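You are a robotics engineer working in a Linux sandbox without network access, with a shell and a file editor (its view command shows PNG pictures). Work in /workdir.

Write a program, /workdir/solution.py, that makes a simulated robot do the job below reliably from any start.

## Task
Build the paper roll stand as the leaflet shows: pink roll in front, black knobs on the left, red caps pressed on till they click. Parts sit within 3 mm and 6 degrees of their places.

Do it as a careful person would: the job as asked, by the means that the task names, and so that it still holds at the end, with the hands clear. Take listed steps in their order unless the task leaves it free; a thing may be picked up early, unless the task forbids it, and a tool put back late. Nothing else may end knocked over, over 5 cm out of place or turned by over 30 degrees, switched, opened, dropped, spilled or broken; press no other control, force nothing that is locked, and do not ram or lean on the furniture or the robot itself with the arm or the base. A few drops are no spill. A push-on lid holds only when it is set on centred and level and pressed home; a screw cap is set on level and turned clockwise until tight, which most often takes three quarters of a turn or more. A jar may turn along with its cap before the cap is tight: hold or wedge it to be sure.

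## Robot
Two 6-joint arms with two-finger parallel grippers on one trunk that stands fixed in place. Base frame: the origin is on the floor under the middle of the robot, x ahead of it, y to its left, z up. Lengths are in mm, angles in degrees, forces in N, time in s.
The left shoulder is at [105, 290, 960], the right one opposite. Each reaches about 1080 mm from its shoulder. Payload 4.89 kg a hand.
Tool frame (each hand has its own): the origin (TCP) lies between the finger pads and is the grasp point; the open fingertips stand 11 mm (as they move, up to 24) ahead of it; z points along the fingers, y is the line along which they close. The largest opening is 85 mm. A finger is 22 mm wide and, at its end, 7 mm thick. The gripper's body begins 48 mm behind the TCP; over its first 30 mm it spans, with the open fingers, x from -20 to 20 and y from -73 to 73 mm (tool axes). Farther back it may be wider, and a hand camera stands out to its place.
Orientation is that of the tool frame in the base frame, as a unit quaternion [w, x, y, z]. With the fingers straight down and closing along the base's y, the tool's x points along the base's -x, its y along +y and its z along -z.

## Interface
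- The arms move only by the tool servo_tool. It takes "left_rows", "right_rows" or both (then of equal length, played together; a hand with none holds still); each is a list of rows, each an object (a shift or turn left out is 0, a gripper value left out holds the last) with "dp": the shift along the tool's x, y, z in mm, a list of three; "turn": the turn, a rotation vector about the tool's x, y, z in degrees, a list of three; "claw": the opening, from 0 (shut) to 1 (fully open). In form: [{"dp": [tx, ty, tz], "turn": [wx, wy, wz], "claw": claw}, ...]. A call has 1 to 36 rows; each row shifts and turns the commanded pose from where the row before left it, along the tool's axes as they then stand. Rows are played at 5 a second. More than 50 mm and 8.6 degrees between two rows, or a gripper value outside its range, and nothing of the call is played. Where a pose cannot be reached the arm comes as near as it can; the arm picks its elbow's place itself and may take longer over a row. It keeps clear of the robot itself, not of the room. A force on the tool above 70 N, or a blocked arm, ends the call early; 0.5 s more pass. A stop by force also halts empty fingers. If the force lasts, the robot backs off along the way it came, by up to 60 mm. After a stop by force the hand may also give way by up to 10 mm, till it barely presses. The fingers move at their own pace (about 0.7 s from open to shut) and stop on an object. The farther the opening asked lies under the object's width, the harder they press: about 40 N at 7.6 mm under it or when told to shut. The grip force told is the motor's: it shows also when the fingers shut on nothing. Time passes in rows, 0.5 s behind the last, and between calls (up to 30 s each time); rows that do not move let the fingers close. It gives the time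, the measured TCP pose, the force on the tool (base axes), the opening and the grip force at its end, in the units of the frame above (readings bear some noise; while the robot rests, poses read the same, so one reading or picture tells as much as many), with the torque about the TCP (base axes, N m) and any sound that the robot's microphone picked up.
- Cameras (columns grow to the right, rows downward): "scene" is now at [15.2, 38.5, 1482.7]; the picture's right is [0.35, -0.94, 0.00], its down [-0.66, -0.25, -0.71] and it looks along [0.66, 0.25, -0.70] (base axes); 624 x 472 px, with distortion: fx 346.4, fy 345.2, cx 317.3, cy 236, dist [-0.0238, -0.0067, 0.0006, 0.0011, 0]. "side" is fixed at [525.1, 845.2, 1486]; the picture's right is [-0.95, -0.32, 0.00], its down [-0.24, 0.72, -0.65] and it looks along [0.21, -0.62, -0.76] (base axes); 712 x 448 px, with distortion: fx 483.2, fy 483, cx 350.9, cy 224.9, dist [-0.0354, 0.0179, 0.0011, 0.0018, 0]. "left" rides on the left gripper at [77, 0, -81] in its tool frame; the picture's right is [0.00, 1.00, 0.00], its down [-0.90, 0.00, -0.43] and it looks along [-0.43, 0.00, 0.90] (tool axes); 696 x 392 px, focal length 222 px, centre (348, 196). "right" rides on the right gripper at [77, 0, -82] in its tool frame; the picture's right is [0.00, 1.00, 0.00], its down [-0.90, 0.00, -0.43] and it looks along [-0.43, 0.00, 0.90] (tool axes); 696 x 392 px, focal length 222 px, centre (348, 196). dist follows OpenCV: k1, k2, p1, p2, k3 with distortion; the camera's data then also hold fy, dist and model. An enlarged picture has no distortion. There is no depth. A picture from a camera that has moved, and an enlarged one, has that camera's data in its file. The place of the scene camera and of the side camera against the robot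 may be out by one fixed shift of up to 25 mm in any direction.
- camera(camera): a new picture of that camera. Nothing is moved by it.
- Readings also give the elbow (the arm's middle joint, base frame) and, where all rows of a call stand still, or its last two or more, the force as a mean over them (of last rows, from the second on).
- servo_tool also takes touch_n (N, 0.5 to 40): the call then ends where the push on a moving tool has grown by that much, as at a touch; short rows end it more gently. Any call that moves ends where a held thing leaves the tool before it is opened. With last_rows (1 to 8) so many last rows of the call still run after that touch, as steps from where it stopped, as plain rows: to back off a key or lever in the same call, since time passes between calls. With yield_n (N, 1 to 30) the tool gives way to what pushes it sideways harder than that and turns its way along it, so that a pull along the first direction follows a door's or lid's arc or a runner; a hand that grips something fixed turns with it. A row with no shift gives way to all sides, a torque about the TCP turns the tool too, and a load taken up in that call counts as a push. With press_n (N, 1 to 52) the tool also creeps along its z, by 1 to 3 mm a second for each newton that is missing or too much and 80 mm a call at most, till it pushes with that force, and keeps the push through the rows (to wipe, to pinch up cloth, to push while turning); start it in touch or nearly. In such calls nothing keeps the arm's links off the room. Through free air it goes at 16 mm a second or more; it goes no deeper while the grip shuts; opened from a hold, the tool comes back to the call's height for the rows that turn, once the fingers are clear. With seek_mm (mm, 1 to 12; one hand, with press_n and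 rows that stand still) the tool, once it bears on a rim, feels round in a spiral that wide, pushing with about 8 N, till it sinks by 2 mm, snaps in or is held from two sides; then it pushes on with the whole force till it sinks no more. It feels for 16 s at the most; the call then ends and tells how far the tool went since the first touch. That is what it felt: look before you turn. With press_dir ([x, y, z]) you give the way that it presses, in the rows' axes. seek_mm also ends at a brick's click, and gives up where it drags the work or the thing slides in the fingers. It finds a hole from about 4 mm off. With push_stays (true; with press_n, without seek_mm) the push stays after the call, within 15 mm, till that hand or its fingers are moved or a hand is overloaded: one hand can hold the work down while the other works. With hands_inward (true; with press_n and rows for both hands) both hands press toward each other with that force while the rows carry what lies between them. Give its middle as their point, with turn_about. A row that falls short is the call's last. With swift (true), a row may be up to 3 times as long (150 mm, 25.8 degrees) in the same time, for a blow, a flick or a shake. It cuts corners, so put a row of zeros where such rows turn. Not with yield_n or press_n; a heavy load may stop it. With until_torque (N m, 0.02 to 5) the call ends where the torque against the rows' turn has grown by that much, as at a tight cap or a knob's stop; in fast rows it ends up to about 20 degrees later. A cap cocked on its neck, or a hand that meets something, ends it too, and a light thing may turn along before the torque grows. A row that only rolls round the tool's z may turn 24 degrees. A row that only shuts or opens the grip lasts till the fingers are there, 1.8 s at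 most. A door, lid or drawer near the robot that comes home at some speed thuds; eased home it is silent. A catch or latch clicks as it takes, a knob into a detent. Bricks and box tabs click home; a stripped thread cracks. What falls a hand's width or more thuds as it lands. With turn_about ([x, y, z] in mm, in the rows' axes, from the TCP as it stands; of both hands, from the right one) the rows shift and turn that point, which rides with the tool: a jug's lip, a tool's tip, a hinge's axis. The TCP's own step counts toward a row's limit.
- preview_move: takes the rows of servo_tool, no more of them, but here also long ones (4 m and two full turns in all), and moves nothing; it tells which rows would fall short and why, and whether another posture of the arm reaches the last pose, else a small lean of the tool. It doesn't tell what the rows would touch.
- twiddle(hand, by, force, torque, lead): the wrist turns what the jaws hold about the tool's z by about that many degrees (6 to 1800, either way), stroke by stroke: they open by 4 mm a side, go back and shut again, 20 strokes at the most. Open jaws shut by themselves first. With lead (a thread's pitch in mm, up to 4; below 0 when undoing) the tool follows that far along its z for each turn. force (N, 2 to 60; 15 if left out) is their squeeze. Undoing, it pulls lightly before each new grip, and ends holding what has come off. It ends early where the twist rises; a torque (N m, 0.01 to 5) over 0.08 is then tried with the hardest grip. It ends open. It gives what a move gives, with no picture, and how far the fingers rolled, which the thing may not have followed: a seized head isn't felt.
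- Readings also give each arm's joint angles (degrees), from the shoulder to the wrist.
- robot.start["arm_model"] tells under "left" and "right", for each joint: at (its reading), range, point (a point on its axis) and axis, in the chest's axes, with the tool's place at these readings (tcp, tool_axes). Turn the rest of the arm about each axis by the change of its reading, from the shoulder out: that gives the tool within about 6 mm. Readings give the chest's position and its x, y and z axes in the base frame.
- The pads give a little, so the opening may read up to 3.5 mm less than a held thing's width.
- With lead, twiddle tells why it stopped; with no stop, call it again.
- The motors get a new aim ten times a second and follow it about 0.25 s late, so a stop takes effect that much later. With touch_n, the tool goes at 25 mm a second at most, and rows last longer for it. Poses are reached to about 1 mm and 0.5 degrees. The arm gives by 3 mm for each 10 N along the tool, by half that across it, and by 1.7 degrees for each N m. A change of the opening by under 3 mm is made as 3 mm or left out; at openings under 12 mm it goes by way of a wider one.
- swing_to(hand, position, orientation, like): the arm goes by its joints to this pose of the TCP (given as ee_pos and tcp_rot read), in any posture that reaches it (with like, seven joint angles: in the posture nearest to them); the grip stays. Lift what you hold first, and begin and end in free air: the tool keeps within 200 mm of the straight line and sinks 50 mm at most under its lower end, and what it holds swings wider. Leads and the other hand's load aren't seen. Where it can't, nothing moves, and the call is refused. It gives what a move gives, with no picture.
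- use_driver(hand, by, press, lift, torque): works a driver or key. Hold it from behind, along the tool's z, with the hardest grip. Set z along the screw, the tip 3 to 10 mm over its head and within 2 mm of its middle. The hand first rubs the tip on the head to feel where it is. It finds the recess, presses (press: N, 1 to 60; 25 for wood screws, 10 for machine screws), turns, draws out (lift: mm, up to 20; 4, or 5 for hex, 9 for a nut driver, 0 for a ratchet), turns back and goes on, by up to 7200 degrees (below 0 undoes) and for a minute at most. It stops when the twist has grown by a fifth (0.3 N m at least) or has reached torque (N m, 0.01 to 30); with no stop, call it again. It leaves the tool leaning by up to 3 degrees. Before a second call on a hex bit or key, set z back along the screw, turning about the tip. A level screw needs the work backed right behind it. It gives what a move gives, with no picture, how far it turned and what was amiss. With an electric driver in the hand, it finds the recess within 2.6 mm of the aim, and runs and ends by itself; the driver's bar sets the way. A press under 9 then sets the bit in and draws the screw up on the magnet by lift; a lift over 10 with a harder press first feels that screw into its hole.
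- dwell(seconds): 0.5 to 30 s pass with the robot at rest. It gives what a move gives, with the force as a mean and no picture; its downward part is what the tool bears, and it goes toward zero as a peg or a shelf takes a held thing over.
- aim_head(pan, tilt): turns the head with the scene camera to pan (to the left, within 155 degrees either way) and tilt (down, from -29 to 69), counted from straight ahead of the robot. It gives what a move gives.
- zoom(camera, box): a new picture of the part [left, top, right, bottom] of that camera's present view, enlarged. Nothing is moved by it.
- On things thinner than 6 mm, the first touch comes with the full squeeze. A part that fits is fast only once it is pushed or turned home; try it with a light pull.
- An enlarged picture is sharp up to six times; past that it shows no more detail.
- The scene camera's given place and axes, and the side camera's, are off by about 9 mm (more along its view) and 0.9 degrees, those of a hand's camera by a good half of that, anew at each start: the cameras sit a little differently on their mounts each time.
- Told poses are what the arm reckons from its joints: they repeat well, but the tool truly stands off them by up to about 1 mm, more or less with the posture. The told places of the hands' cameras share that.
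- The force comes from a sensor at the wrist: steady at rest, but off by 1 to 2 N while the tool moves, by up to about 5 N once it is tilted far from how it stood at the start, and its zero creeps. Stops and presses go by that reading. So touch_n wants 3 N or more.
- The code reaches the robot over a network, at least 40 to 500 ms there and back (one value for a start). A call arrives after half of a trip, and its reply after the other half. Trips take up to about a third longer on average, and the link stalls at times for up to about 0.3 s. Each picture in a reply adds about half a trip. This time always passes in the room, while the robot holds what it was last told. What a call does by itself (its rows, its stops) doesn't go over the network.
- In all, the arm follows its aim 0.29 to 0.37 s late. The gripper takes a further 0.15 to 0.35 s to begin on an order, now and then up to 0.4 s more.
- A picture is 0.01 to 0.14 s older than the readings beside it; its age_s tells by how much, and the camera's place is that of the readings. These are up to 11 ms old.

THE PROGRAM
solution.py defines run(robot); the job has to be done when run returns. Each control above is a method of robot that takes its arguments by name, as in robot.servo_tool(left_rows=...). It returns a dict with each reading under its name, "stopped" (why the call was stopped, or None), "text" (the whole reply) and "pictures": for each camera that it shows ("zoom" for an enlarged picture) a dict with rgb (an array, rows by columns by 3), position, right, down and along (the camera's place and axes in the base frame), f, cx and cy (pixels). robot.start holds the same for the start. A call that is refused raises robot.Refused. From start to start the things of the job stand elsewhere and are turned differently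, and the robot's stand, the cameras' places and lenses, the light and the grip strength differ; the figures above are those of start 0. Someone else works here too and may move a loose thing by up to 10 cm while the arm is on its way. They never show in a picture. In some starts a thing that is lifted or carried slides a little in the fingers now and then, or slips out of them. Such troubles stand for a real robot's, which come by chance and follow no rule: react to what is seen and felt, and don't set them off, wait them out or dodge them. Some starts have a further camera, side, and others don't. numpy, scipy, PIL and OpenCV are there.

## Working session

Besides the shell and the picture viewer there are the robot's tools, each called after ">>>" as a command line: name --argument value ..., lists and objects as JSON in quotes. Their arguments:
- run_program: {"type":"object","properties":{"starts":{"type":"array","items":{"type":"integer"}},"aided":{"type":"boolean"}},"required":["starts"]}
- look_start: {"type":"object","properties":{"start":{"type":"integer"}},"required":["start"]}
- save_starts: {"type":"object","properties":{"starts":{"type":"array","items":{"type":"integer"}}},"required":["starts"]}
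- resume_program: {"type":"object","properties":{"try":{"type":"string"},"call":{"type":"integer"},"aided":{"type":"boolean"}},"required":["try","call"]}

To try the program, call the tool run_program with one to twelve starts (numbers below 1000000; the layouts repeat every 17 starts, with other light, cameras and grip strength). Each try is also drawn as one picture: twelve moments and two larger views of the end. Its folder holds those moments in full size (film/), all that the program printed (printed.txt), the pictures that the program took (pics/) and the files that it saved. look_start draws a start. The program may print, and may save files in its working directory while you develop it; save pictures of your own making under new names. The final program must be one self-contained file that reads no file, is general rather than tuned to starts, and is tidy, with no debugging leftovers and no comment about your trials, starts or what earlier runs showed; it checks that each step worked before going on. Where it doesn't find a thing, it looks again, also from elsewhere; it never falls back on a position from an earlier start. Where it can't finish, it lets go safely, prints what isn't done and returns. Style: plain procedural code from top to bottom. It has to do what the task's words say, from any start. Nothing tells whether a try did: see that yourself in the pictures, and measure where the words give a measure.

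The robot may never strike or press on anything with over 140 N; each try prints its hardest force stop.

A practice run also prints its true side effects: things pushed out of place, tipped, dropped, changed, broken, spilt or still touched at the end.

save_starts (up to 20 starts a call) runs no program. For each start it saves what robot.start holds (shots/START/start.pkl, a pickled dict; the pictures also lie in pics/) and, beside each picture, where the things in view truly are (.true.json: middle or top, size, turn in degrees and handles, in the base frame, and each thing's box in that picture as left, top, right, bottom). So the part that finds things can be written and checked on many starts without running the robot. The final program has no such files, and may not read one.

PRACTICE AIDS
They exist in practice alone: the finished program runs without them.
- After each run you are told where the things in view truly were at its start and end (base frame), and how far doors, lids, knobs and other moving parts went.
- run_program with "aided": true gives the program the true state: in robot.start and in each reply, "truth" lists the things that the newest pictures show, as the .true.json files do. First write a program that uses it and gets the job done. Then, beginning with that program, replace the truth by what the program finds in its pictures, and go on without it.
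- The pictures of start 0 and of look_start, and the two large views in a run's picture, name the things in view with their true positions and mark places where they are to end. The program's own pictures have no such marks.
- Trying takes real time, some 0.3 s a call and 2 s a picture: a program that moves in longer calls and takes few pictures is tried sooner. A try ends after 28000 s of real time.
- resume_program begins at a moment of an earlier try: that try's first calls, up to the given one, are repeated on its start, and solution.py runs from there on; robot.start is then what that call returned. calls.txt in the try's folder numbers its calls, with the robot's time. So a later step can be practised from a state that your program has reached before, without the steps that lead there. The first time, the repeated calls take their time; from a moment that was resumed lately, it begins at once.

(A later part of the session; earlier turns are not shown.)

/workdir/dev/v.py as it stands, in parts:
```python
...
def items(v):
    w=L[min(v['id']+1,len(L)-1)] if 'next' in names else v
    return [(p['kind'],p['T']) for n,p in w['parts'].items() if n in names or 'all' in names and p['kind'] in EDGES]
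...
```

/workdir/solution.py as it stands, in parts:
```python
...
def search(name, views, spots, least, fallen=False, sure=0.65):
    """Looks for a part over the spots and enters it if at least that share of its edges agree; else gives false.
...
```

```bash
cd /workdir && cat src/g_stand.py src/y_dev.py src/z_main.py
```

```text
# ---------------------------------------------------------------- moving the stand within reach

FORK_SLANT = 31  # between a bar and the line of the fingers when both touch it


def footprint_gaps(poses, skip=()):
    """For each pose of the base, its distance from the things that lie round it."""
    things = [apply(p['T'], SKIN[p['kind']]) for name, p in W['parts'].items() if name not in ['base', *W['built'], *skip]]
    points = np.vstack(things)
    points = points[(points[:, 2] < W['table'] + 45) & (norm(points - pose_of('base')[:3, 3], axis=1) < 480)]
    points = points[np.unique(np.floor(points[:, :2] / 6) @ [1, 1000], return_index=True)[1]]
    return np.array([(abs(apply(inv(T), points)[:, :2]) - [115, 100]).max(1).min() for T in poses])


def handles(angle):
    """Holds for moving the stand, in its frame: (tool pose, cost, opening, width to shut on or None).

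    To slide it, the fingers pinch a bar, the rim or a side.  A pinch does not bear the twist that turning takes,
    so for that the open fingers straddle a bar at a slant, like a fork.
    """
    bars, sides = ([on_stand(name) for name in W['built'] if KIND[name] == kind] for kind in ('bar', 'side'))
    if angle:
        slant = turn(Z, np.sign(angle) * (90 - FORK_SLANT - 5))
        return [(shift(T[:3, 3] + [x, 0, 0]) @ slant @ G, abs(x) / 30, 60, None) for T in bars for x in (0, -12, 12)
                for G, _ in pinch(60, (0, 0, 9), -Z, Y, 0)]
    if bars:
        return [(T @ G, cost, 24, 12) for T in bars for lean in (0, -20, 20) for x in (0, -30, 30)
                for G, cost in pinch(12, (x, 0, 11), leaning(lean, X), Y, abs(lean) / 10 + abs(x) / 30)]
    rim = [(G, cost, 32, 21.5) for s in BOTH for lean in (0, -15, 15) for y in (0, -45, 45) for G, cost in
           pinch(21.5, (104.2 * s, y, 24.5 + abs(lean) / 7), leaning(lean, Y), X, abs(lean) / 8 + abs(y) / 20)]
    return rim + [(T @ G, cost + 4, 32, 20) for T in sides for G, cost in side_grips()]


def choose_handle(hand, start, goal, angle):
    path = [start] + spaced(start, goal, 25)
    options = []
    for G, cost, opening, width in handles(angle):
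        if abs(np.diff([posture(hand, T @ G)[1] for T in path])).max() < 90:
            options.append((cost + max(reach_cost(hand, T @ G) for T in path), G, opening, width))
    for cost, G, opening, width in sorted(options, key=lambda option: option[0]):
        if cost < np.inf and clearance(hand, pose_of('base') @ G, opening, (), 8) > 0.5:
            return G, opening, width
    return None


def drag(hand, to=None, angle=0):
    """Slides the stand's middle to a place, or turns the stand about its middle."""
    def goal():
        return pose_of('base') @ turn(Z, angle) if angle else shift(to - pose_of('base')[:3, 3]) @ pose_of('base')

    start = pose_of('base')
    handle = choose_handle(hand, start, goal(), angle)
    if handle is None:
        raise Trouble('there is no hold on the stand')
    G, opening, width = handle
    log('drag', start[:2, 3], heading(start[:, 0]), '->', to, angle, 'grip', G[:3, 3], G[:3, 2])  # DEV
    hover(hand, lambda: raised(hand, pose_of('base') @ G, 75), 60)
    if apart(start, pose_of('base'))[0] > 15:
        raise Trouble('the stand has been moved')
    grip = pose_of('base') @ G
    slide(hand, raised(hand, grip, 40), opening=opening)
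    if slide(hand, grip, 5, touch_n=6) and apart(W[hand]['T'], grip)[0] > 3:
        raise Trouble('the fingers met something on their way to the stand')
    if width:
        close_on(hand, width)
    else:
        G = G @ turn(Z, -np.sign(angle) * 5)
    end = goal() @ turn(Z, 3 * np.sign(angle))
    poses = [T @ G for T in spaced(pose_of('base'), end, 10)]
    for _ in range(25):
        batch, poses = poses[:12], poses[12:]
        if play(hand, batch, loaded=True):
            poses = batch[np.argmin([sum(apart(T, W[hand]['T'])) for T in batch]) + 1:] + poses
        log('   dragging', W[hand]['force'], W['reply'][hand + '_wrist_torque'], W[hand]['opening'], *apart(W[hand]['T'], W[hand]['aim']))  # DEV
        if not poses or norm(W[hand]['force']) > 35:
            break
    pose = W[hand]['T'] @ inv(G)
    set_stand(shift(*pose[:2, 3], W['table']) @ turn(Z, heading(pose[:, 0])))
    eased = W[hand]['T'] @ turn(Z, np.sign(angle) * 5)
    if play(hand, [eased], loaded=True):
        play(hand, [eased], loaded=True)
    let_go(hand, 12 if width else 0, 75)
    set_fingers(hand, 60)
    if not track_stand(snap(hand)):
        find_stand(hand)


def stand_moves(hand, goal):
    """Free moves that take the stand to the goal: a slide, a turn and a slide, as far as they are needed."""
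    start = pose_of('base')
    angle = wrap(heading(goal[:, 0]) - heading(start[:, 0]))
    spots = [start[:3, 3]] + [goal[:3, 3] + [x, y, 0] for x in range(-60, 61, 20) for y in range(-60, 61, 20)]
    spots.sort(key=lambda p: 1.5 * norm(p - goal[:3, 3]) + norm(p - start[:3, 3]))
    least = min(6, footprint_gaps([start])[0] - 1)
    for spot in spots[:30] if abs(angle) > 3 else [goal[:3, 3]]:
        A, B = shift(spot - start[:3, 3]) @ start, shift(spot - goal[:3, 3]) @ goal
        legs = [(start, A, 0, least), (A, B, angle, 18), (B, goal, 0, 6)]
        legs = [leg for leg in legs if max(apart(*leg[:2])) > 3]
        if all(footprint_gaps(spaced(a, b, 12)).min() > gap and choose_handle(hand, a, b, turning)
               for a, b, turning, gap in legs):
            return [(b[:3, 3], turning) for a, b, turning, gap in legs]
    return None


def shortfall(T, needs):
    """How badly the hands reach what they need with the stand at T; needs are (hand, tool poses on the stand)."""
    worst = 0
    for hand, tools in needs:
        options = sorted(((reach_cost(hand, T @ G) + cost, T @ G) for G, cost in tools), key=lambda option: option[0])
        worst = max(worst, next((cost for cost, tool in options
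                                 if cost == np.inf or clearance(hand, tool, 20, KIND, 8) > 2), np.inf))
        if worst == np.inf:
            break
    return worst


def stand_places(needs, yaws, skip):
    """The best poses for the stand with their costs, as if the skipped things were gone; yaws come with a cost."""
    table = W['table frame']
    here = (inv(table) @ pose_of('base'))[:3, 3]
    efforts = sorted((np.hypot(x - here[0], y - here[1]) / 40 + cost, x, y, yaw) for yaw, cost in yaws
                     for x in range(-180, 181, 15) for y in range(30, int(W['extent'][0][1]) + 85, -15))
    goals = [table @ shift(x, y, 0) @ turn(Z, yaw) for _, x, y, yaw in efforts]
    ranked = []
    for (effort, *_), T, gap in zip(efforts, goals, footprint_gaps(goals, skip)):
        if gap > 10 and (len(ranked) < 30 or effort < ranked[29][0]):
            ranked.append((effort + shortfall(T, needs) + max(0, 45 - gap) / 10, T))
            ranked.sort(key=lambda item: item[0])
    return ranked[:30] or [(np.inf, None)]


def make_way(bar, goal):
    """Moves a bar aside that lies where the stand is to go."""
    W['parts']['way'] = {'kind': 'base', 'T': goal}
    spots = free_spots(bar, np.eye(4))
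    del W['parts']['way']
    move_to_table(bar, bar_grips(), spots)


def leaves_room(T):
    """Whether there is room to thread a roll with the stand at T."""
    here = pose_of('base')
    set_stand(T)
    spots = lanes_for(ROLLS[0], NAMES['spindle'][0])
    set_stand(here)
    return bool(spots)


def bring_within_reach(needs, for_rolls):
    """Slides the stand, no farther than it takes, to where the needs are in reach.

    For the rolls it must also face the robot and leave room to thread them.
    """
    hand, W['needs'] = W['hands'][0], (needs, for_rolls)
    bar = min(NAMES['bar'], key=lambda name: norm(middle_of(name) - middle_of('base')))
    for _ in range(4):
        stand = pose_of('base')
        yaw = heading((inv(W['table frame']) @ stand)[:, 0])
        now = np.inf if for_rolls and (abs(yaw) > 35 or not leaves_room(stand)) else shortfall(stand, needs)
        if now < 6:
            return
        yaws = [0, -15, 15, -30, 30] + [yaw] * int(abs(yaw) < 30) if for_rolls else [yaw]
        yaws = [(a, abs(wrap(a - yaw)) / 15 + for_rolls * abs(a) / 30) for a in yaws]
        places = stand_places(needs, yaws, ())
        cost, goal = stand_places(needs, yaws, [bar])[0] if bar not in W['built'] else places[0]
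        log('stand cost', now, places[0][0], cost)  # DEV
        if cost + 5 < min(now, places[0][0]):
            make_way(bar, goal)
            places = stand_places(needs, yaws, ())
        for cost, goal in places:
            moves = cost < now - 2 and stand_moves(hand, goal)
            if moves and (not for_rolls or leaves_room(goal)):
                break
        else:
            return
        take_over(hand)
        for to, angle in moves:
            drag(hand, to, angle)


import pickle, time  # DEV
DEV = {'views': [], 'log': None, 'tag': ''}  # DEV
np.set_printoptions(suppress=True, precision=2, linewidth=200)  # DEV


def log(*words):  # DEV
    if DEV['log'] is None: DEV['log'] = open('log.txt', 'w')  # DEV
    words = [round(float(w), 2) if isinstance(w, (float, np.floating)) else w for w in words]  # DEV
    print(f"[{W.get('reply', {}).get('t', 0):.0f}|{DEV.get('n', 0)}]", *words, file=DEV['log'], flush=True)  # DEV


def dev_call(control, arguments, reply):  # DEV
    DEV['n'] = DEV.get('n', 0) + 1  # DEV
    if reply.get('truth'): DEV['truth'] = reply['truth']  # DEV
    extra = [l for l in reply['text'].split('\n') if l and not l.startswith(('t:', 'left_', 'right_', 'chest', 'head pan', 'left joints', 'right joints'))]  # DEV
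    if control == 'servo_tool' and (extra or len(arguments) > 1):  # DEV
        h = 'left' if 'left_rows' in arguments else 'right'  # DEV
        log('   ', h, {k: v for k, v in arguments.items() if 'rows' not in k}, W[h]['T'][:3, 3], 'F', W[h]['force'], 'w', W[h]['opening'], ' | '.join(extra).replace('; the commanded pose now lies on the row\'s line, as far along as the tool got', '')[:330])  # DEV


def dev_view(view, rgb):  # DEV
    if DEV.get('off'): return  # DEV
    d = {k: v for k, v in view.items() if k != 'image'}  # DEV
    d.update(png=cv2.imencode('.png', rgb)[1], truth=DEV.get('truth'), parts={n: dict(p) for n, p in W.get('parts', {}).items()}, n=DEV.get('n', 0), table=W.get('table'))  # DEV
    view['id'] = d['id'] = len(DEV['views']); DEV['views'].append(0)  # DEV
    with open('views.pkl', 'ab') as f: pickle.dump(d, f)  # DEV




def save_state(tag):  # DEV
    pickle.dump({k: v for k, v in W.items() if k != 'robot'}, open(f'W_{tag}.pkl', 'wb')); log('SAVED', tag)  # DEV


def load_state(robot, path, n):  # DEV
    W.update(pickle.load(open(path, 'rb'))); W['robot'] = robot; DEV['n'] = n  # DEV


# ---------------------------------------------------------------- the job

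ATTEMPTS = 10  # at each step


def start_up(robot):
    W.update(robot=robot, parts={}, built=[], places={}, threaded={}, lost=[], table=740.0,
             model=robot.start['arm_model'], chest=np.array(robot.start['chest position']))
    for hand in HANDS:
        W[hand] = {'load': {}, 'samples': 1, 'mount': MOUNT}
    take_in(robot.start)
    for hand in HANDS:
        W[hand]['aim'] = W[hand]['T']


def free_hands():
    """Puts back what the hands hold and lifts them off the work."""
    for hand in HANDS:
        arm = W[hand]
        if arm['load']:
            try:
                slide(hand, raised(hand, arm['aim'], max(0, 30 - room_at(hand, arm['aim']))), 8)
                lay_down(hand, next(iter(arm['load'])), arm['taken from'])
            except Trouble:
                W['lost'] += list(arm['load'])
                if arm['load']:
                    slide(hand, shift(0, 0, W['table'] - arm['T'][2, 3]) @ arm['aim'], 5, touch_n=4)
        if arm['load'] or arm['T'][2, 3] < W['table'] + 150:
            let_go(hand, 8 if arm['load'] or arm['opening'] > 2 else 0, W['table'] + 170 - arm['T'][2, 3])


def seek(name, views, spots, sure):
    """Looks in the views for a part, however it lies; a spindle may stick in a roll."""
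    W['parts'].pop(name, None)
    for roll in ROLLS if KIND[name] == 'spindle' else ():
        if W['threaded'].get(roll, name) == name and roll in W['parts'] and find_knob(roll, name, views) is not None:
            W['threaded'][roll] = name
            return True
    if search(name, views, spots, max(0.45, GOOD_FIT[KIND[name]]), True, sure):
        W['threaded'] = {roll: spindle for roll, spindle in W['threaded'].items() if spindle != name}
    return name in W['parts']


def views_over(hand, targets, height, points=None):
    """Pictures from above those of the targets that the hand can get over."""
    views = []
    for target in targets:
        try:
            views.append(look_from_above(hand, target, height, points=points))
        except Trouble:
            continue
    return views


def flank_views(hand, name):
    """Enlarged pictures of a part from both its sides."""
    T, middle = pose_of(name), middle_of(name)
    axes = turn(Z, heading(T[:, int(KIND[name] == 'side')]))
    ends = middle + apply(axes, list(itertools.product((-130, 0, 130), (-35, 35), [0])))
    return views_over(hand, middle + apply(axes, [(0, -140, 0), (0, 140, 0)]), 240, ends)


def is_still_there(name, views):
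    return track(name, views, far=0) and colour_agrees(KIND[name], pose_of(name), views, 0)


def find_again(hand):
    """Seeks the lost parts, and any that they have knocked, from more and more places."""
    table, last, views = W['table frame'], middle_of(W['lost'][0]), []
    here = shift(*(last - table[:3, 3])[:2], 0) @ table
    near = [name for name in KIND if name not in ['base', *W['built'], *W['lost']] and norm((middle_of(name) - last)[:2]) < 170]
    missing = set(W['lost'])
    for origin, radius, offsets in ((here, 220, [(60, 20), (-60, -100)]), (here, 360, [(190, -60), (-190, 0)]),
                                    (table, 600, [(-330, -90), (-110, -120), (110, -120), (330, -90)])):
        views += views_over(hand, apply(origin, [(x, y, 0) for x, y in offsets]), 280)
        if not views:
            continue
        old = {name: W['parts'].pop(name) for name in missing}
        old.update({name: W['parts'].pop(name) for name in near if not is_still_there(name, views)})
        spots = spots_in_front(origin[:3, 3], radius)
        for name in filter(old.get, KIND):
            if seek(name, views, spots[outside(spots) < 130], 0.65):
                views += flank_views(hand, name)
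                seek(name, views, spots_round(apply(pose_of(name), CORE[KIND[name]][0]), 25, 3), 0.9)
        missing, near = old.keys() - W['parts'].keys(), []
        W['parts'].update({name: old[name] for name in missing})
        if not missing:
            break
    mark_neighbours()
    W['lost'] = [name for name in W['lost'] if name in missing and not (views and is_still_there(name, views))]
    if W['lost']:
        raise Trouble(f"{W['lost'][0]} was not found")


def take_stock():
    """After a mishap: finds the stand and whatever is not where it was, and gets all that back within grasp."""
    hand = W['hands'][0]
    take_over(hand)
    find_stand(hand)
    for _ in range(3):
        loose = [name for name in W['lost'] if name not in [*W['built'], *W['threaded'].values()]]
        if W['lost']:
            find_again(hand)
        stuck = [name for name in loose if not can_be_taken(name)]
        if not stuck:
            break
        if not on_table(stuck[0]) and [roll for roll in ROLLS if roll in W['built']] == ROLLS[:1]:
            dig_out(stuck[0])
        else:
            slide_free(stuck[0])
        take_over(hand)
    if shortfall(pose_of('base'), W['needs'][0]) == np.inf:
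        bring_within_reach(*W['needs'])


def persist(step, *arguments):
    for attempt in range(ATTEMPTS):
        try:
            if attempt:
                free_hands()
            if attempt and 'hands' in W:
                take_stock()
            return step(*arguments)
        except Trouble as trouble:
            log('TROUBLE', trouble)  # DEV
            print(f'{step.__name__}: {trouble}')
            if attempt == ATTEMPTS - 1 or DEV.get('strict'):  # DEV
                raise  # DEV
            if attempt == ATTEMPTS - 1:
                raise


def frame_needs():
    hand = W['hands'][0]
    return [(hand, [(shift(s * SIDE_X, 0, SIDE_Z) @ G, cost) for G, cost in side_grips()]) for s in BOTH] + [
        (hand, [(shift(0, s * BAR_Y, BAR_Z) @ G, cost) for G, cost in bar_grips()]) for s in BOTH]


def roll_needs():
    return [(W['hands'][0], [(shift(0, AXLE_Y, AXLE_Z + 50) @ G, cost) for G, cost in roll_grips()[:42]])]


def check_stand():
    """Measures the finished stand, but for the bars: the rolls hide them, and they were measured as they went in."""
    names = [name for name in W['built'] if KIND[name] != 'bar']
    out = [name for name, off in zip(names, inspect(W['hands'][0], names)) if off > 3]
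    if out:
        raise Trouble('out of place: ' + ', '.join(out))


def build():
    persist(survey)
    persist(bring_within_reach, frame_needs(), False)
    for s in BOTH:
        persist(build_in, 'side', shift(s * SIDE_X, 0, SIDE_Z), side_grips(), 14)
    for s in (1, -1):
        persist(build_in, 'bar', shift(0, s * BAR_Y, BAR_Z), bar_grips(), 20)
    save_state('frame')  # DEV
    persist(bring_within_reach, cap_needs() + roll_needs(), True)
    save_state('moved')  # DEV
    persist(hang_rolls)
    save_state('rolls')  # DEV
    for roll in ('brown roll', 'pink roll'):
        persist(press_cap, roll)
    save_state('caps')  # DEV
    take_over(W['hands'][0])
    for roll in ('brown roll', 'pink roll'):
        persist(centre, roll)
    persist(check_stand)


def run(robot):
    start_up(robot)
    try:
        build()
        print('The stand is built.')
    except Trouble as trouble:
        left_out = [name for name in KIND if name not in ['base', *W['built']]]
        print(f'Not finished: {trouble}.  Parts not built in:', ', '.join(left_out) or 'none')
        free_hands()
```

```bash
cd /workdir && cat src/h_rolls.py
```

```text
# ---------------------------------------------------------------- rolls, spindles and caps

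KNOB_GAP = 31  # between the knob and the roll while the two are carried
LANE = skin([box(-320, 110, -14, 14, -14, 14), box(-70, 70, -40, 40, -14, 34)], 8)  # the room that threading takes


def fingertip_pushes(point, way):
    """Tool poses that put the edge of the shut fingertips at the point, to push along x (way 1) or against it."""
    poses = []
    for (slant, cost), swing in itertools.product(((60, 0), (75, 0.5), (45, 0.5)), (0, 25, 50, -25, 65)):
        sin, cos = np.sin(np.radians(slant)), np.cos(np.radians(slant))
        z = np.array([way * cos, 0, -sin])
        origin = -11 * np.array([way * sin, 0, cos]) - fingertip(0) * z
        for s in BOTH:
            G = frame(origin, z, s * Y)
            poses.append((shift(point) @ turn(X, swing) @ G, cost + abs(swing) / 25 + (way * G[0, 0] > 0)))
    return poses


def best_push(hand, spindle, way, length):
    """The best tool pose, in the spindle's frame, to push it by that length at its knob (way 1) or at its tip."""
    start = same_poses(spindle)[0]
    tools = fingertip_pushes((-20 if way > 0 else 202, 0, 0), way)
    for cost, G in sorted(((cost + reach_cost(hand, start @ G, 20), G) for G, cost in tools), key=lambda o: o[0]):
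        poses = [start @ shift(way * x, 0, 0) @ G for x in (-12, length)]
        if cost < np.inf and all(spare_reach(hand, T) > 5 and clearance(hand, T, 0, [spindle], 8) > 2 for T in poses):
            return G
    return None


def push_spindle(hand, spindle, way, length):
    """Pushes a spindle along itself with the shut fingertips, which stay at its end."""
    start, G = same_poses(spindle)[0], best_push(hand, spindle, way, length)
    if G is None:
        raise Trouble(f'the {hand} hand cannot get at {spindle}')
    travel(hand, start @ shift(-12 * way, 0, 0) @ G, 0)
    slide(hand, start @ shift(way * length, 0, 0) @ G, 3, touch_n=6)
    W['parts'][spindle]['T'] = start @ shift((inv(start) @ W[hand]['T'] @ inv(G))[0, 3], 0, 0)


def shift_spindle(spindle, by):
    """Has whichever hand gets at it push a spindle along itself; gives that hand."""
    way = np.sign(by)
    hand = min(W['hands'], key=lambda h: best_push(h, spindle, way, abs(by)) is None)
    take_over(hand)
    push_spindle(hand, spindle, way, abs(by))
    draw_back(hand, spindle, way)
    return hand


def draw_back(hand, spindle, way):
    slide(hand, shift(-12 * way * pose_of(spindle)[:3, 0]) @ W[hand]['aim'])


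def threading_cost(hand, G, skip, T):
    """What it costs to thread a roll that lies at T, x the way the spindle goes in, with the grip G on the spindle."""
    reach = max(reach_cost(hand, T @ shift(x, 0, 0) @ G) for x in (-300, -130))
    if reach == np.inf or min(clearance(hand, T @ shift(x, 0, 0) @ G, 28, skip, 8) for x in (-300, -225, -150)) < 6:
        return np.inf
    gap = gap_to_parts(apply(T, LANE), skip, 30)
    return reach + beyond_table(apply(T, [(-210, 0, 0)])) / 12 + (30 - gap) / 8 if gap > 6 else np.inf


def threading_spots(hand, grips, roll, spindle, moving=False):
    """The best poses on the table to thread a roll at, with their costs; beside the spindle, unless that is moving."""
    table, spots, best = W['table frame'], [], []
    for x, y, yaw in itertools.product(range(-400, 401, 25), range(-250, 101, 15), range(0, 360, 15)):
        T = table @ shift(x, y, 26) @ turn(Z, yaw)
        if beyond_table(apply(T, [(-65, -30, 0), (-65, 30, 0), (65, -30, 0), (65, 30, 0)])) < 10:
            spots.append((np.hypot(x, y) / 200 + beyond_table(apply(T, [(-210, 0, 0)])) / 12, T))
    for least, T in sorted(spots, key=lambda spot: spot[0]):
        if len(best) > 5 and least > best[5][1]:
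            break
        line = apply(T, [(x, 0, -8) for x in range(-310, 101, 30)])
        beside = distance(SOLIDS['spindle'], apply(inv(pose_of(spindle)), line[8:])).min()
        if (moving or beside > 55) and gap_to_parts(line, [roll, spindle], 20) == 20:
            take = min(reach_cost(W['hands'][0], T @ frame((0, 0, 12), -Z, s * Y)) for s in BOTH)
            cost = min(threading_cost(hand, G, [roll, spindle], T) + extra for G, extra in grips)
            best.append((T, norm((T - table)[:2, 3]) / 200 + take + cost))
            best.sort(key=lambda spot: spot[1])
    return [spot for spot in best[:6] if spot[1] < np.inf]


def lanes_for(roll, spindle):
    """The best poses to thread a roll at, wherever its spindle lies now."""
    return threading_spots(W['hands'][0], spindle_grips()[:6:2], roll, spindle, True)


def threading_grips(hand, spindle):
    """The best few grips for threading that the hand can take the spindle with where it lies."""
    ways = [choose_grip(hand, spindle, [grip]) for grip in spindle_grips()]
    ways = sorted(filter(None, ways), key=lambda way: way[0])[:4]
    return [(G, (cost - ways[0][0]) / 2) for cost, G, *_ in ways]


def shift_for_threading(roll, spindle):
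    """Lays a spindle where it can be taken the right way for threading."""
    hand, grips = W['hands'][0], spindle_grips()[:6:2]
    for lane, _ in lanes_for(roll, spindle):
        W['parts']['way'] = {'kind': 'cradle', 'T': lane @ shift(0, 0, -26) @ turn(Z, 90)}
        spots = free_spots(spindle, LIES['spindle'][1][0], [hand])
        del W['parts']['way']
        spots = serving(spindle, spots, [hand], grips, [(lane @ shift(-297, 0, 0), 0)])
        if able_hands(spindle, spindle_grips(True), spots):
            return move_to_table(spindle, spindle_grips(True), spots)
    raise Trouble(f'there is no room to thread the {roll}')


def lay_out(roll):
    """Gets a roll and a spindle to lie so that one hand can thread them; gives that hand and the spindle."""
    spare = sorted(set(NAMES['spindle']) - set(W['threaded'].values()),
                   key=lambda name: norm(middle_of(name) - shoulder(W['hands'][0])))
    for attempt in range(2):
        if attempt:
            shift_for_threading(roll, spare[0])
        for hand, spindle in itertools.product(W['hands'], spare):
            grips = threading_grips(hand, spindle)
            for (G, _), T in itertools.product(grips, [same_poses(roll)[0] @ turn(Z, a) for a in (0, 180)]):
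                if on_table(roll) and threading_cost(hand, G, [roll, spindle], T) < 14:
                    W['parts'][roll]['T'] = T
                    return hand, spindle
            spots = threading_spots(hand, grips, roll, spindle) if grips else []
            spots = [(T @ turn(Z, a), cost) for T, cost in spots for a in (0, 180)]
            if able_hands(roll, roll_grips(), spots):
                turned = move_to_table(roll, roll_grips(), spots) % 2
                W['parts'][roll]['T'] = pose_of(roll) @ turn(Z, 180 * turned)
                return hand, spindle
    raise Trouble(f'there is no room to thread the {roll}')


def sight(hand, roll, spindle):
    """Measures the spindle's tip and the roll's bore in one picture; gives how far the roll has moved along."""
    before = pose_of(roll)
    close = snap(hand, np.vstack([apply(pose_of(spindle), [(170, 0, 0)]), apply(before, [(-70, 0, 22)])]), 24)
    wide = snap(hand)
    track_in_hand(hand, spindle, [wide])
    track_in_hand(hand, spindle, [wide, close], np.eye(6)[[0, 2, 3, 4, 5]])
    if not track(roll, [close], np.eye(6)[[1, 2]], 12, 0, before):
        W['lost'].append(roll)
        raise Trouble(f'the {roll} is not where it was')


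def thread(hand, spindle, roll):
    """Pushes a spindle into the roll that lies on the table, as far as the grip allows."""
    def goal(gap):
        return pose_of(roll) @ shift(-70 - gap, 0, -0.3)

    take_over(hand)
    grips = [(G, cost + min(30, threading_cost(hand, G, [roll, spindle], pose_of(roll)))) for G, cost in spindle_grips()]
    pick_up(hand, spindle, grips, [(goal(227), 0)], [roll])
    travel(hand, tool_for(hand, spindle, goal(227)))
    sight(hand, roll, spindle)
    slide(hand, tool_for(hand, spindle, goal(212)), 5)
    sight(hand, roll, spindle)
    slide(hand, tool_for(hand, spindle, goal(207)), 5)
    slide(hand, tool_for(hand, spindle, goal(177)), 3, touch_n=5)
    rested = pose_of(roll)
    track(roll, [snap(hand, apply(rested, [(-70, 0, -26), (-40, 0, 26)]), 30)], np.eye(6)[:2], 30, 0, rested)
    pushed = (inv(rested) @ pose_of(roll))[0, 3]
    W['parts'][roll]['T'] = shift(0, 0, W['table'] + 26 - rested[2, 3]) @ pose_of(roll)
    if pushed > 12:
        slide(hand, tool_for(hand, spindle, rested @ shift(-70 - 227, 0, 0)), 5)
        raise Trouble(f'{spindle} missed the bore of the {roll}')
    slide(hand, tool_for(hand, spindle, rested @ shift(pushed - 70 - SPINDLE_GRIP - 20, 0, -0.8)), 5, touch_n=8)
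    let_go(hand, 12, 60)
    W['parts'][spindle]['T'] = pose_of(roll) @ shift(-70 - SPINDLE_GRIP - 20, 0, -1.5)
    W['threaded'][roll] = spindle


def find_knob(roll, spindle, views):
    """Finds a spindle that sticks in a roll; gives the gap between its knob and the roll, None if there is none."""
    fits = []
    for T, gap in itertools.product([same_poses(roll)[0] @ turn(Z, a) for a in (0, 180)], range(2, 190, 6)):
        guess = T @ shift(-70 - gap, 0, (-3.5 if gap > 70 else -1.5) * on_table(roll))
        freedom = [0] + [5] * (gap > 50) + [2] * (not on_table(roll))  # it can sit askew or bear the roll
        found, agree = fit('spindle', guess, views, np.eye(6)[freedom], [spindle], T)
        fits.append((agree + 0.12 * colour_agrees('spindle', found, views), found, T))
    merit, found, T = max(fits, key=lambda result: result[0])
    DEV['fits'] = fits  # DEV
    log('knob', merit, (inv(T) @ found)[:3, 3], 'view', views[0].get('id'))  # DEV
    if merit < 0.57:
        return None
    W['parts'][roll]['T'] = T
    W['parts'][spindle] = {'kind': 'spindle', 'T': found}
    return -70 - (inv(T) @ found)[0, 3]


def measure_gap(hand, roll):
    """Looks at a threaded roll; gives the gap between it and the knob."""
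    spindle = W['threaded'][roll]
    ends = apply(pose_of(roll), list(itertools.product((-200, -120, -40, 30, 100), (-40, 40), [0])))
    views = [look_from_above(hand, apply(pose_of(roll), [-50, 0, 0]), 190, points=ends)]
    entry = W['parts'].pop(spindle)
    gap = find_knob(roll, spindle, views) if track(roll, views, far=30, angle=15) else None
    if gap is None:
        W['parts'][spindle] = entry
        W['lost'] += [roll, spindle]
        raise Trouble(f'the {roll} with {spindle} is not where it was')
    return gap


def set_gap(roll):
    """Pushes the spindle through a roll until both its ends reach over the sides; gives the gap at the knob."""
    spindle, hand = W['threaded'][roll], W['hands'][0]
    take_over(hand)
    for _ in range(5):
        by = measure_gap(hand, roll) - KNOB_GAP
        if -7 < by < 6:
            return KNOB_GAP + by
        if on_table(roll) and any(best_push(h, spindle, np.sign(by), abs(by)) is not None for h in HANDS):
            hand = shift_spindle(spindle, by)
        else:
            hand = W['hands'][0]
            lanes = [(T @ turn(Z, 180 * (by < 0)), cost) for T, cost in lanes_for(roll, spindle)]
            move_to_table(roll, roll_grips(), lanes)
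            take_over(hand)
    raise Trouble(f'{spindle} does not go through the {roll}')


def hang_roll(roll, y):
    """Threads a roll on the table and lays it between the sides with its spindle in their slots."""
    hand, place, axle = W['hands'][0], shift(0, y, AXLE_Z - 1.5), shift(KNOB_X, y, AXLE_Z)
    if roll not in W['threaded']:
        thread(*lay_out(roll), roll)
    spindle = W['threaded'][roll]
    if not (lies_at(roll, place, 7) and lies_at(spindle, axle, 14)):
        aside = shift(-np.clip((29 - set_gap(roll)) / 2, 0, 1.5), 0, 0)
        goals = [(pose_of('base') @ shift(0, 0, 2) @ place, 0)]
        hand = hand_for(roll, roll_grips(), goals, [spindle])
        pick_up(hand, roll, roll_grips(), goals, riders=[spindle])
        seat(hand, roll, aside @ place, 50)
        let_go(hand, 5, 60)
    knob = on_stand(spindle)[0, 3]
    enter(roll, place)
    enter(spindle, axle)
    W['parts'][spindle]['T'] = pose_of('base') @ shift(knob, y, AXLE_Z)
    if max(inspect(hand, [roll, spindle], 15)) > 15:
        strike_off(roll, spindle)
        W['lost'] += [roll, spindle]
        raise Trouble(f'the {roll} does not hang in its place')


def push_home(roll):
    """Pushes a hung roll's spindle in from the left until the knob is at the side."""
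    spindle = W['threaded'][roll]
    for _ in range(3):
        short = KNOB_X + 1.5 - on_stand(spindle)[0, 3]
        if short < 2:
            return
        if max(inspect(shift_spindle(spindle, short), [roll, spindle], 15)) > 15:
            break
    raise Trouble(f'{spindle} does not go home')


def hang_rolls():
    for roll, y in zip(ROLLS, (-AXLE_Y, AXLE_Y)):
        if roll not in W['built']:
            hang_roll(roll, y)
        push_home(roll)


def dig_out(name):
    """Takes the pink roll down again for a part that has fallen in beside it, and lays both on the table."""
    strike_off(ROLLS[0], *riders_of(ROLLS[0]))
    for part in (ROLLS[0], name):
        move_to_table(part, holds(part), free_spots(part, LIES[KIND[part]][1][0], W['hands'][:1]))


def cap_places(y):
    return [(shift(CAP_X, y, AXLE_Z) @ turn(X, swing), abs(swing) / 20) for swing in (0, 20, 35, -20, 50)]


def cap_needs():
    presses = [(T @ G, a + b) for T, a in cap_places(AXLE_Y)[:3] for G, b in cap_grips()]
    return [('right', presses), ('left', fingertip_pushes((KNOB_X - 20, AXLE_Y, AXLE_Z), 1))]


def nudge_both(targets):
    reply = call('servo_tool', **{hand + '_rows': rows_for(W[hand]['aim'], [T] * 3) for hand, T in targets.items()})
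    for hand, T in targets.items():
        W[hand].update(aim=T, samples=0)
    return reply


def press_cap(roll):
    """The right hand presses a cap on a roll's spindle until it clicks, while the left one backs the knob."""
    spindle = W['threaded'][roll]
    places = cap_places(W['places'][spindle][1, 3])
    goals = [(pose_of('base') @ T, cost) for T, cost in places]
    caps = [name for name in NAMES['cap'] if name not in W['built']]
    cap = next((name for name in caps if choose_grip('right', name, cap_grips(), goals, [spindle])), None)
    if cap is None:
        cap = caps[0]
        spots = [spot for lie, _ in LIES['cap'][:2] for spot in free_spots(cap, lie, ['right'])]
        move_to_table(cap, cap_grips(True), serving(cap, spots, ['right'], cap_grips(), goals, [spindle]))
    take_over('right')
    place = places[pick_up('right', cap, cap_grips(), goals, [spindle])][0]

    def goal(x):
        return tool_for('right', cap, pose_of('base') @ shift(x, 0, 0) @ place)

    hover('right', lambda: goal(32))
    stand = pose_of('base')
    axis = stand[:3, 0]
    close = [snap('right', apply(stand @ place, [(-5, 0, 0), (55, 0, 0)]), 22)]
    track_in_hand('right', cap, close)
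    push_spindle('left', spindle, 1, KNOB_X + 1.5 - on_stand(spindle)[0, 3])
    slide('right', goal(18), 5)
    slide('right', goal(7), 3, touch_n=8)
    home, start = W['left']['T'][:3, 3], W['right']['force']
    for _ in range(40):
        reply = nudge_both({'right': shift(-1.5 * axis) @ W['right']['aim'],
                            'left': shift(0.9 * (home - W['left']['T'][:3, 3])) @ W['left']['aim']})
        R = stand[:3, :3]  # DEV
        log('press', on_stand(cap)[:3, 3] - place[:3, 3], 'F', (W['right']['force'] - start) @ R, 'L', (W['left']['T'][:3, 3] - home) @ R, W['left']['force'] @ R, W['right']['opening'])  # DEV
        clicked = any(sound in reply['text'] for sound in ('click', 'snap'))
        if clicked or reply['stopped'] or (W['right']['force'] - start) @ axis > 48:
            break
    nudge_both({'right': W['right']['T'], 'left': shift(-3 * axis) @ W['left']['T']})
    draw_back('left', spindle, 1)
    if not clicked:
        slide('right', goal(25), 3, touch_n=12)
        raise Trouble(f'{cap} did not click on')
    slide('right', goal(0), 3)
    let_go('right', 12, 50)
    enter(cap, place)
    enter(spindle, W['places'][spindle])


def centre(roll):
    """Brings a capped spindle and its roll to the middle of their play between the sides."""
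    spindle, hand, pushed = W['threaded'][roll], W['hands'][0], False
    for allowed in (1.5, 1.5, 1.5, 2, 2.5):
        if max(inspect(hand, [roll, spindle], 5)) > 6:
            break
        if on_stand(spindle)[0, 3] < KNOB_X - 1 and not pushed:
            hand, pushed = shift_spindle(spindle, KNOB_X + 0.5 - on_stand(spindle)[0, 3]), True
        elif abs(on_stand(roll)[0, 3]) > allowed:
            goals = [(pose_of('base') @ W['places'][roll], 0)]
            hand = hand_for(roll, roll_grips(), goals, [spindle])
            off = on_stand(roll)[0, 3]
            pick_up(hand, roll, roll_grips(), goals, [spindle], lift=1.5)
            slide(hand, shift(-off * pose_of('base')[:3, 0]) @ W[hand]['aim'], 2)
            slide(hand, shift(0, 0, -1.5) @ W[hand]['aim'])
            let_go(hand, 5, 60)
            enter(roll, W['places'][roll])
        else:
            return
    raise Trouble(f'the {roll} does not hang in the middle')
```

```bash
cd /workdir && cat > dev/lint.py <<'E'
import ast,sys,re,builtins
src=open('/workdir/solution.py').read(); tree=ast.parse(src)
loads=[n.id for n in ast.walk(tree) if isinstance(n,ast.Name) and isinstance(n.ctx,ast.Load)]
top=set()
for n in tree.body:
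    names=[]
    if isinstance(n,(ast.FunctionDef,ast.ClassDef)): names=[n.name]
    elif isinstance(n,ast.Assign): names=[x.id for t in n.targets for x in ast.walk(t) if isinstance(x,ast.Name) and isinstance(x.ctx,ast.Store)]
    elif isinstance(n,(ast.Import,ast.ImportFrom)): names=[a.asname or a.name for a in n.names]
    for a in names:
        if a in top: print('redefined',a)
        top.add(a)
        if a not in loads and a!='run': print('unused top',a)
        elif loads.count(a)==1 and isinstance(n,ast.FunctionDef) and '-v' in sys.argv: print('once',a)
for f in [n for n in tree.body if isinstance(n,ast.FunctionDef)]:
    st={n.id for n in ast.walk(f) if isinstance(n,ast.Name) and isinstance(n.ctx,ast.Store)}
    args={n.arg for n in ast.walk(f) if isinstance(n,ast.arg)}
    inner={n.name for n in ast.walk(f) if isinstance(n,ast.FunctionDef) and n is not f}
    ld={n.id for n in ast.walk(f) if isinstance(n,ast.Name) and isinstance(n.ctx,ast.Load)}
    for a in (st|args|inner)-ld-{'_'}: print('unused local',f.name,a)
    for a in ld-st-args-inner-top-set(dir(builtins)): print('UNDEFINED',f.name,a)
    for a in (st|args|inner)&top: print('shadows',f.name,a)
# default parameters never passed
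defs={n.name:n for n in tree.body if isinstance(n,ast.FunctionDef)}
calls={}
for n in ast.walk(tree):
    if isinstance(n,ast.Call) and isinstance(n.func,ast.Name) and n.func.id in defs: calls.setdefault(n.func.id,[]).append(n)
for name,f in defs.items():
    a=f.args.args; k=len(a)-len(f.args.defaults)
    for i in range(k,len(a)):
        used=[len(c.args)>i or any(kw.arg==a[i].arg for kw in c.keywords) or any(isinstance(x,ast.Starred) for x in c.args) for c in calls.get(name,[])]
        if used and not any(used): print('never passed',name,a[i].arg)
        if used and all(used): print('default never used',name,a[i].arg)
for i,l in enumerate(src.split('\n'),1):
    if len(l)>120: print('long',i,len(l),l.strip()[:70])
    if l!=l.rstrip(): print('trailing',i)
    if re.search(r'DEV|log\(|open\(|pickle|truth',l): print('DEV?',i,l)
keys=re.findall(r"W\['([^']+)'\]",src); 
print({k:keys.count(k) for k in set(keys)})
E
python dev/lint.py
```

```text
shadows skin centre
shadows distance centre
shadows blocked enter
shadows blocked centre
UNDEFINED call refusal
shadows own_edges centre
shadows guesses centre
shadows view_pose sight
UNDEFINED persist trouble
UNDEFINED run trouble
default never used between extra_turn
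default never used gap_to_parts skip
default never used drawn_in spare
never passed in_picture border
default never used fit freedom
default never used fit_widely far
default never used fit_widely angle
default never used drag to
default never used drag angle
long 278 125 return min(gap_to_parts(points, skip, limit), wrist_clearance(hand, T,
long 676 123 scores += edge_scores(view, apply(change, points[keep]), directions[ke
long 844 123 if len(chosen) < most and all(norm(apply(T, CORE[kind]) - apply(C, COR
long 856 128 poses += best_of(kind, guesses(kind, views, middles, lie, np.arange(0,
long 862 127 middles = np.vstack([coloured(kind, views, spots[k % 3::3] + height * 
long 996 122 for x, y, height, aside in ((0, 0, 250, 0), (0, -80, 330, 40), (0, -80
long 1041 123 right, left = shift(max(high[0] + 70, x.max() + 15), 0, 0), shift(min(
long 1085 122 faces = sorted((pose_of('base') @ turn(Z, a) for a in (0, 180)), key=l
long 1152 126 for allowance, places in ((0, [(-340, -150, 220), (-190, -100, 230), (
long 1160 123 if search(name, views, spots_in_front(table[:3, 3], 520), GOOD_FIT[KIN
long 1215 127 return [(shift(0, 0, 11) @ turn(X, -angle) @ G, cost + extra) for lean
long 1216 121 for G, cost in pinch(width, (end * x, 0, height + abs(lean) / 8), lean
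long 1230 121 ways = list(itertools.product((0, -15, 15, -30, 30), (23, 19, 30) + (0
long 1233 121 for G, cost in pinch(16, (x, 0, height), leaning(lean, X), Y, abs(lean
long 1244 121 return grips + [(turn(X, s * 20) @ shift(0, 0, 5) @ G, cost + 6) for s
long 1477 124 ways = [[way[0] for way in (choose_grip(hand, name, grips, goals, skip
long 1487 125 for x, y, lean, swing, yaw in itertools.product((0, -50, 50), (0, -4, 
long 1507 126 if out < 12 and all(gap_to_parts(points + t * move, [name, 'leaflet'],
long 1724 123 things = [apply(p['T'], SKIN[p['kind']]) for name, p in W['parts'].ite
long 2042 121 grips = [(G, cost + min(30, threading_cost(hand, G, [roll, spindle], p
long 2311 128 near = [name for name in KIND if name not in ['base', *W['built'], *W[
{'model': 1, 'robot': 3, 'hands': 26, 'lost': 25, 'table': 22, 'built': 17, 'left': 5, 'chest': 1, 'reply': 1, 'extent': 3, 'right': 5, 'table frame': 17, 'hull': 3, 'needs': 3, 'parts': 53, 'threaded': 16, 'places': 6}
```

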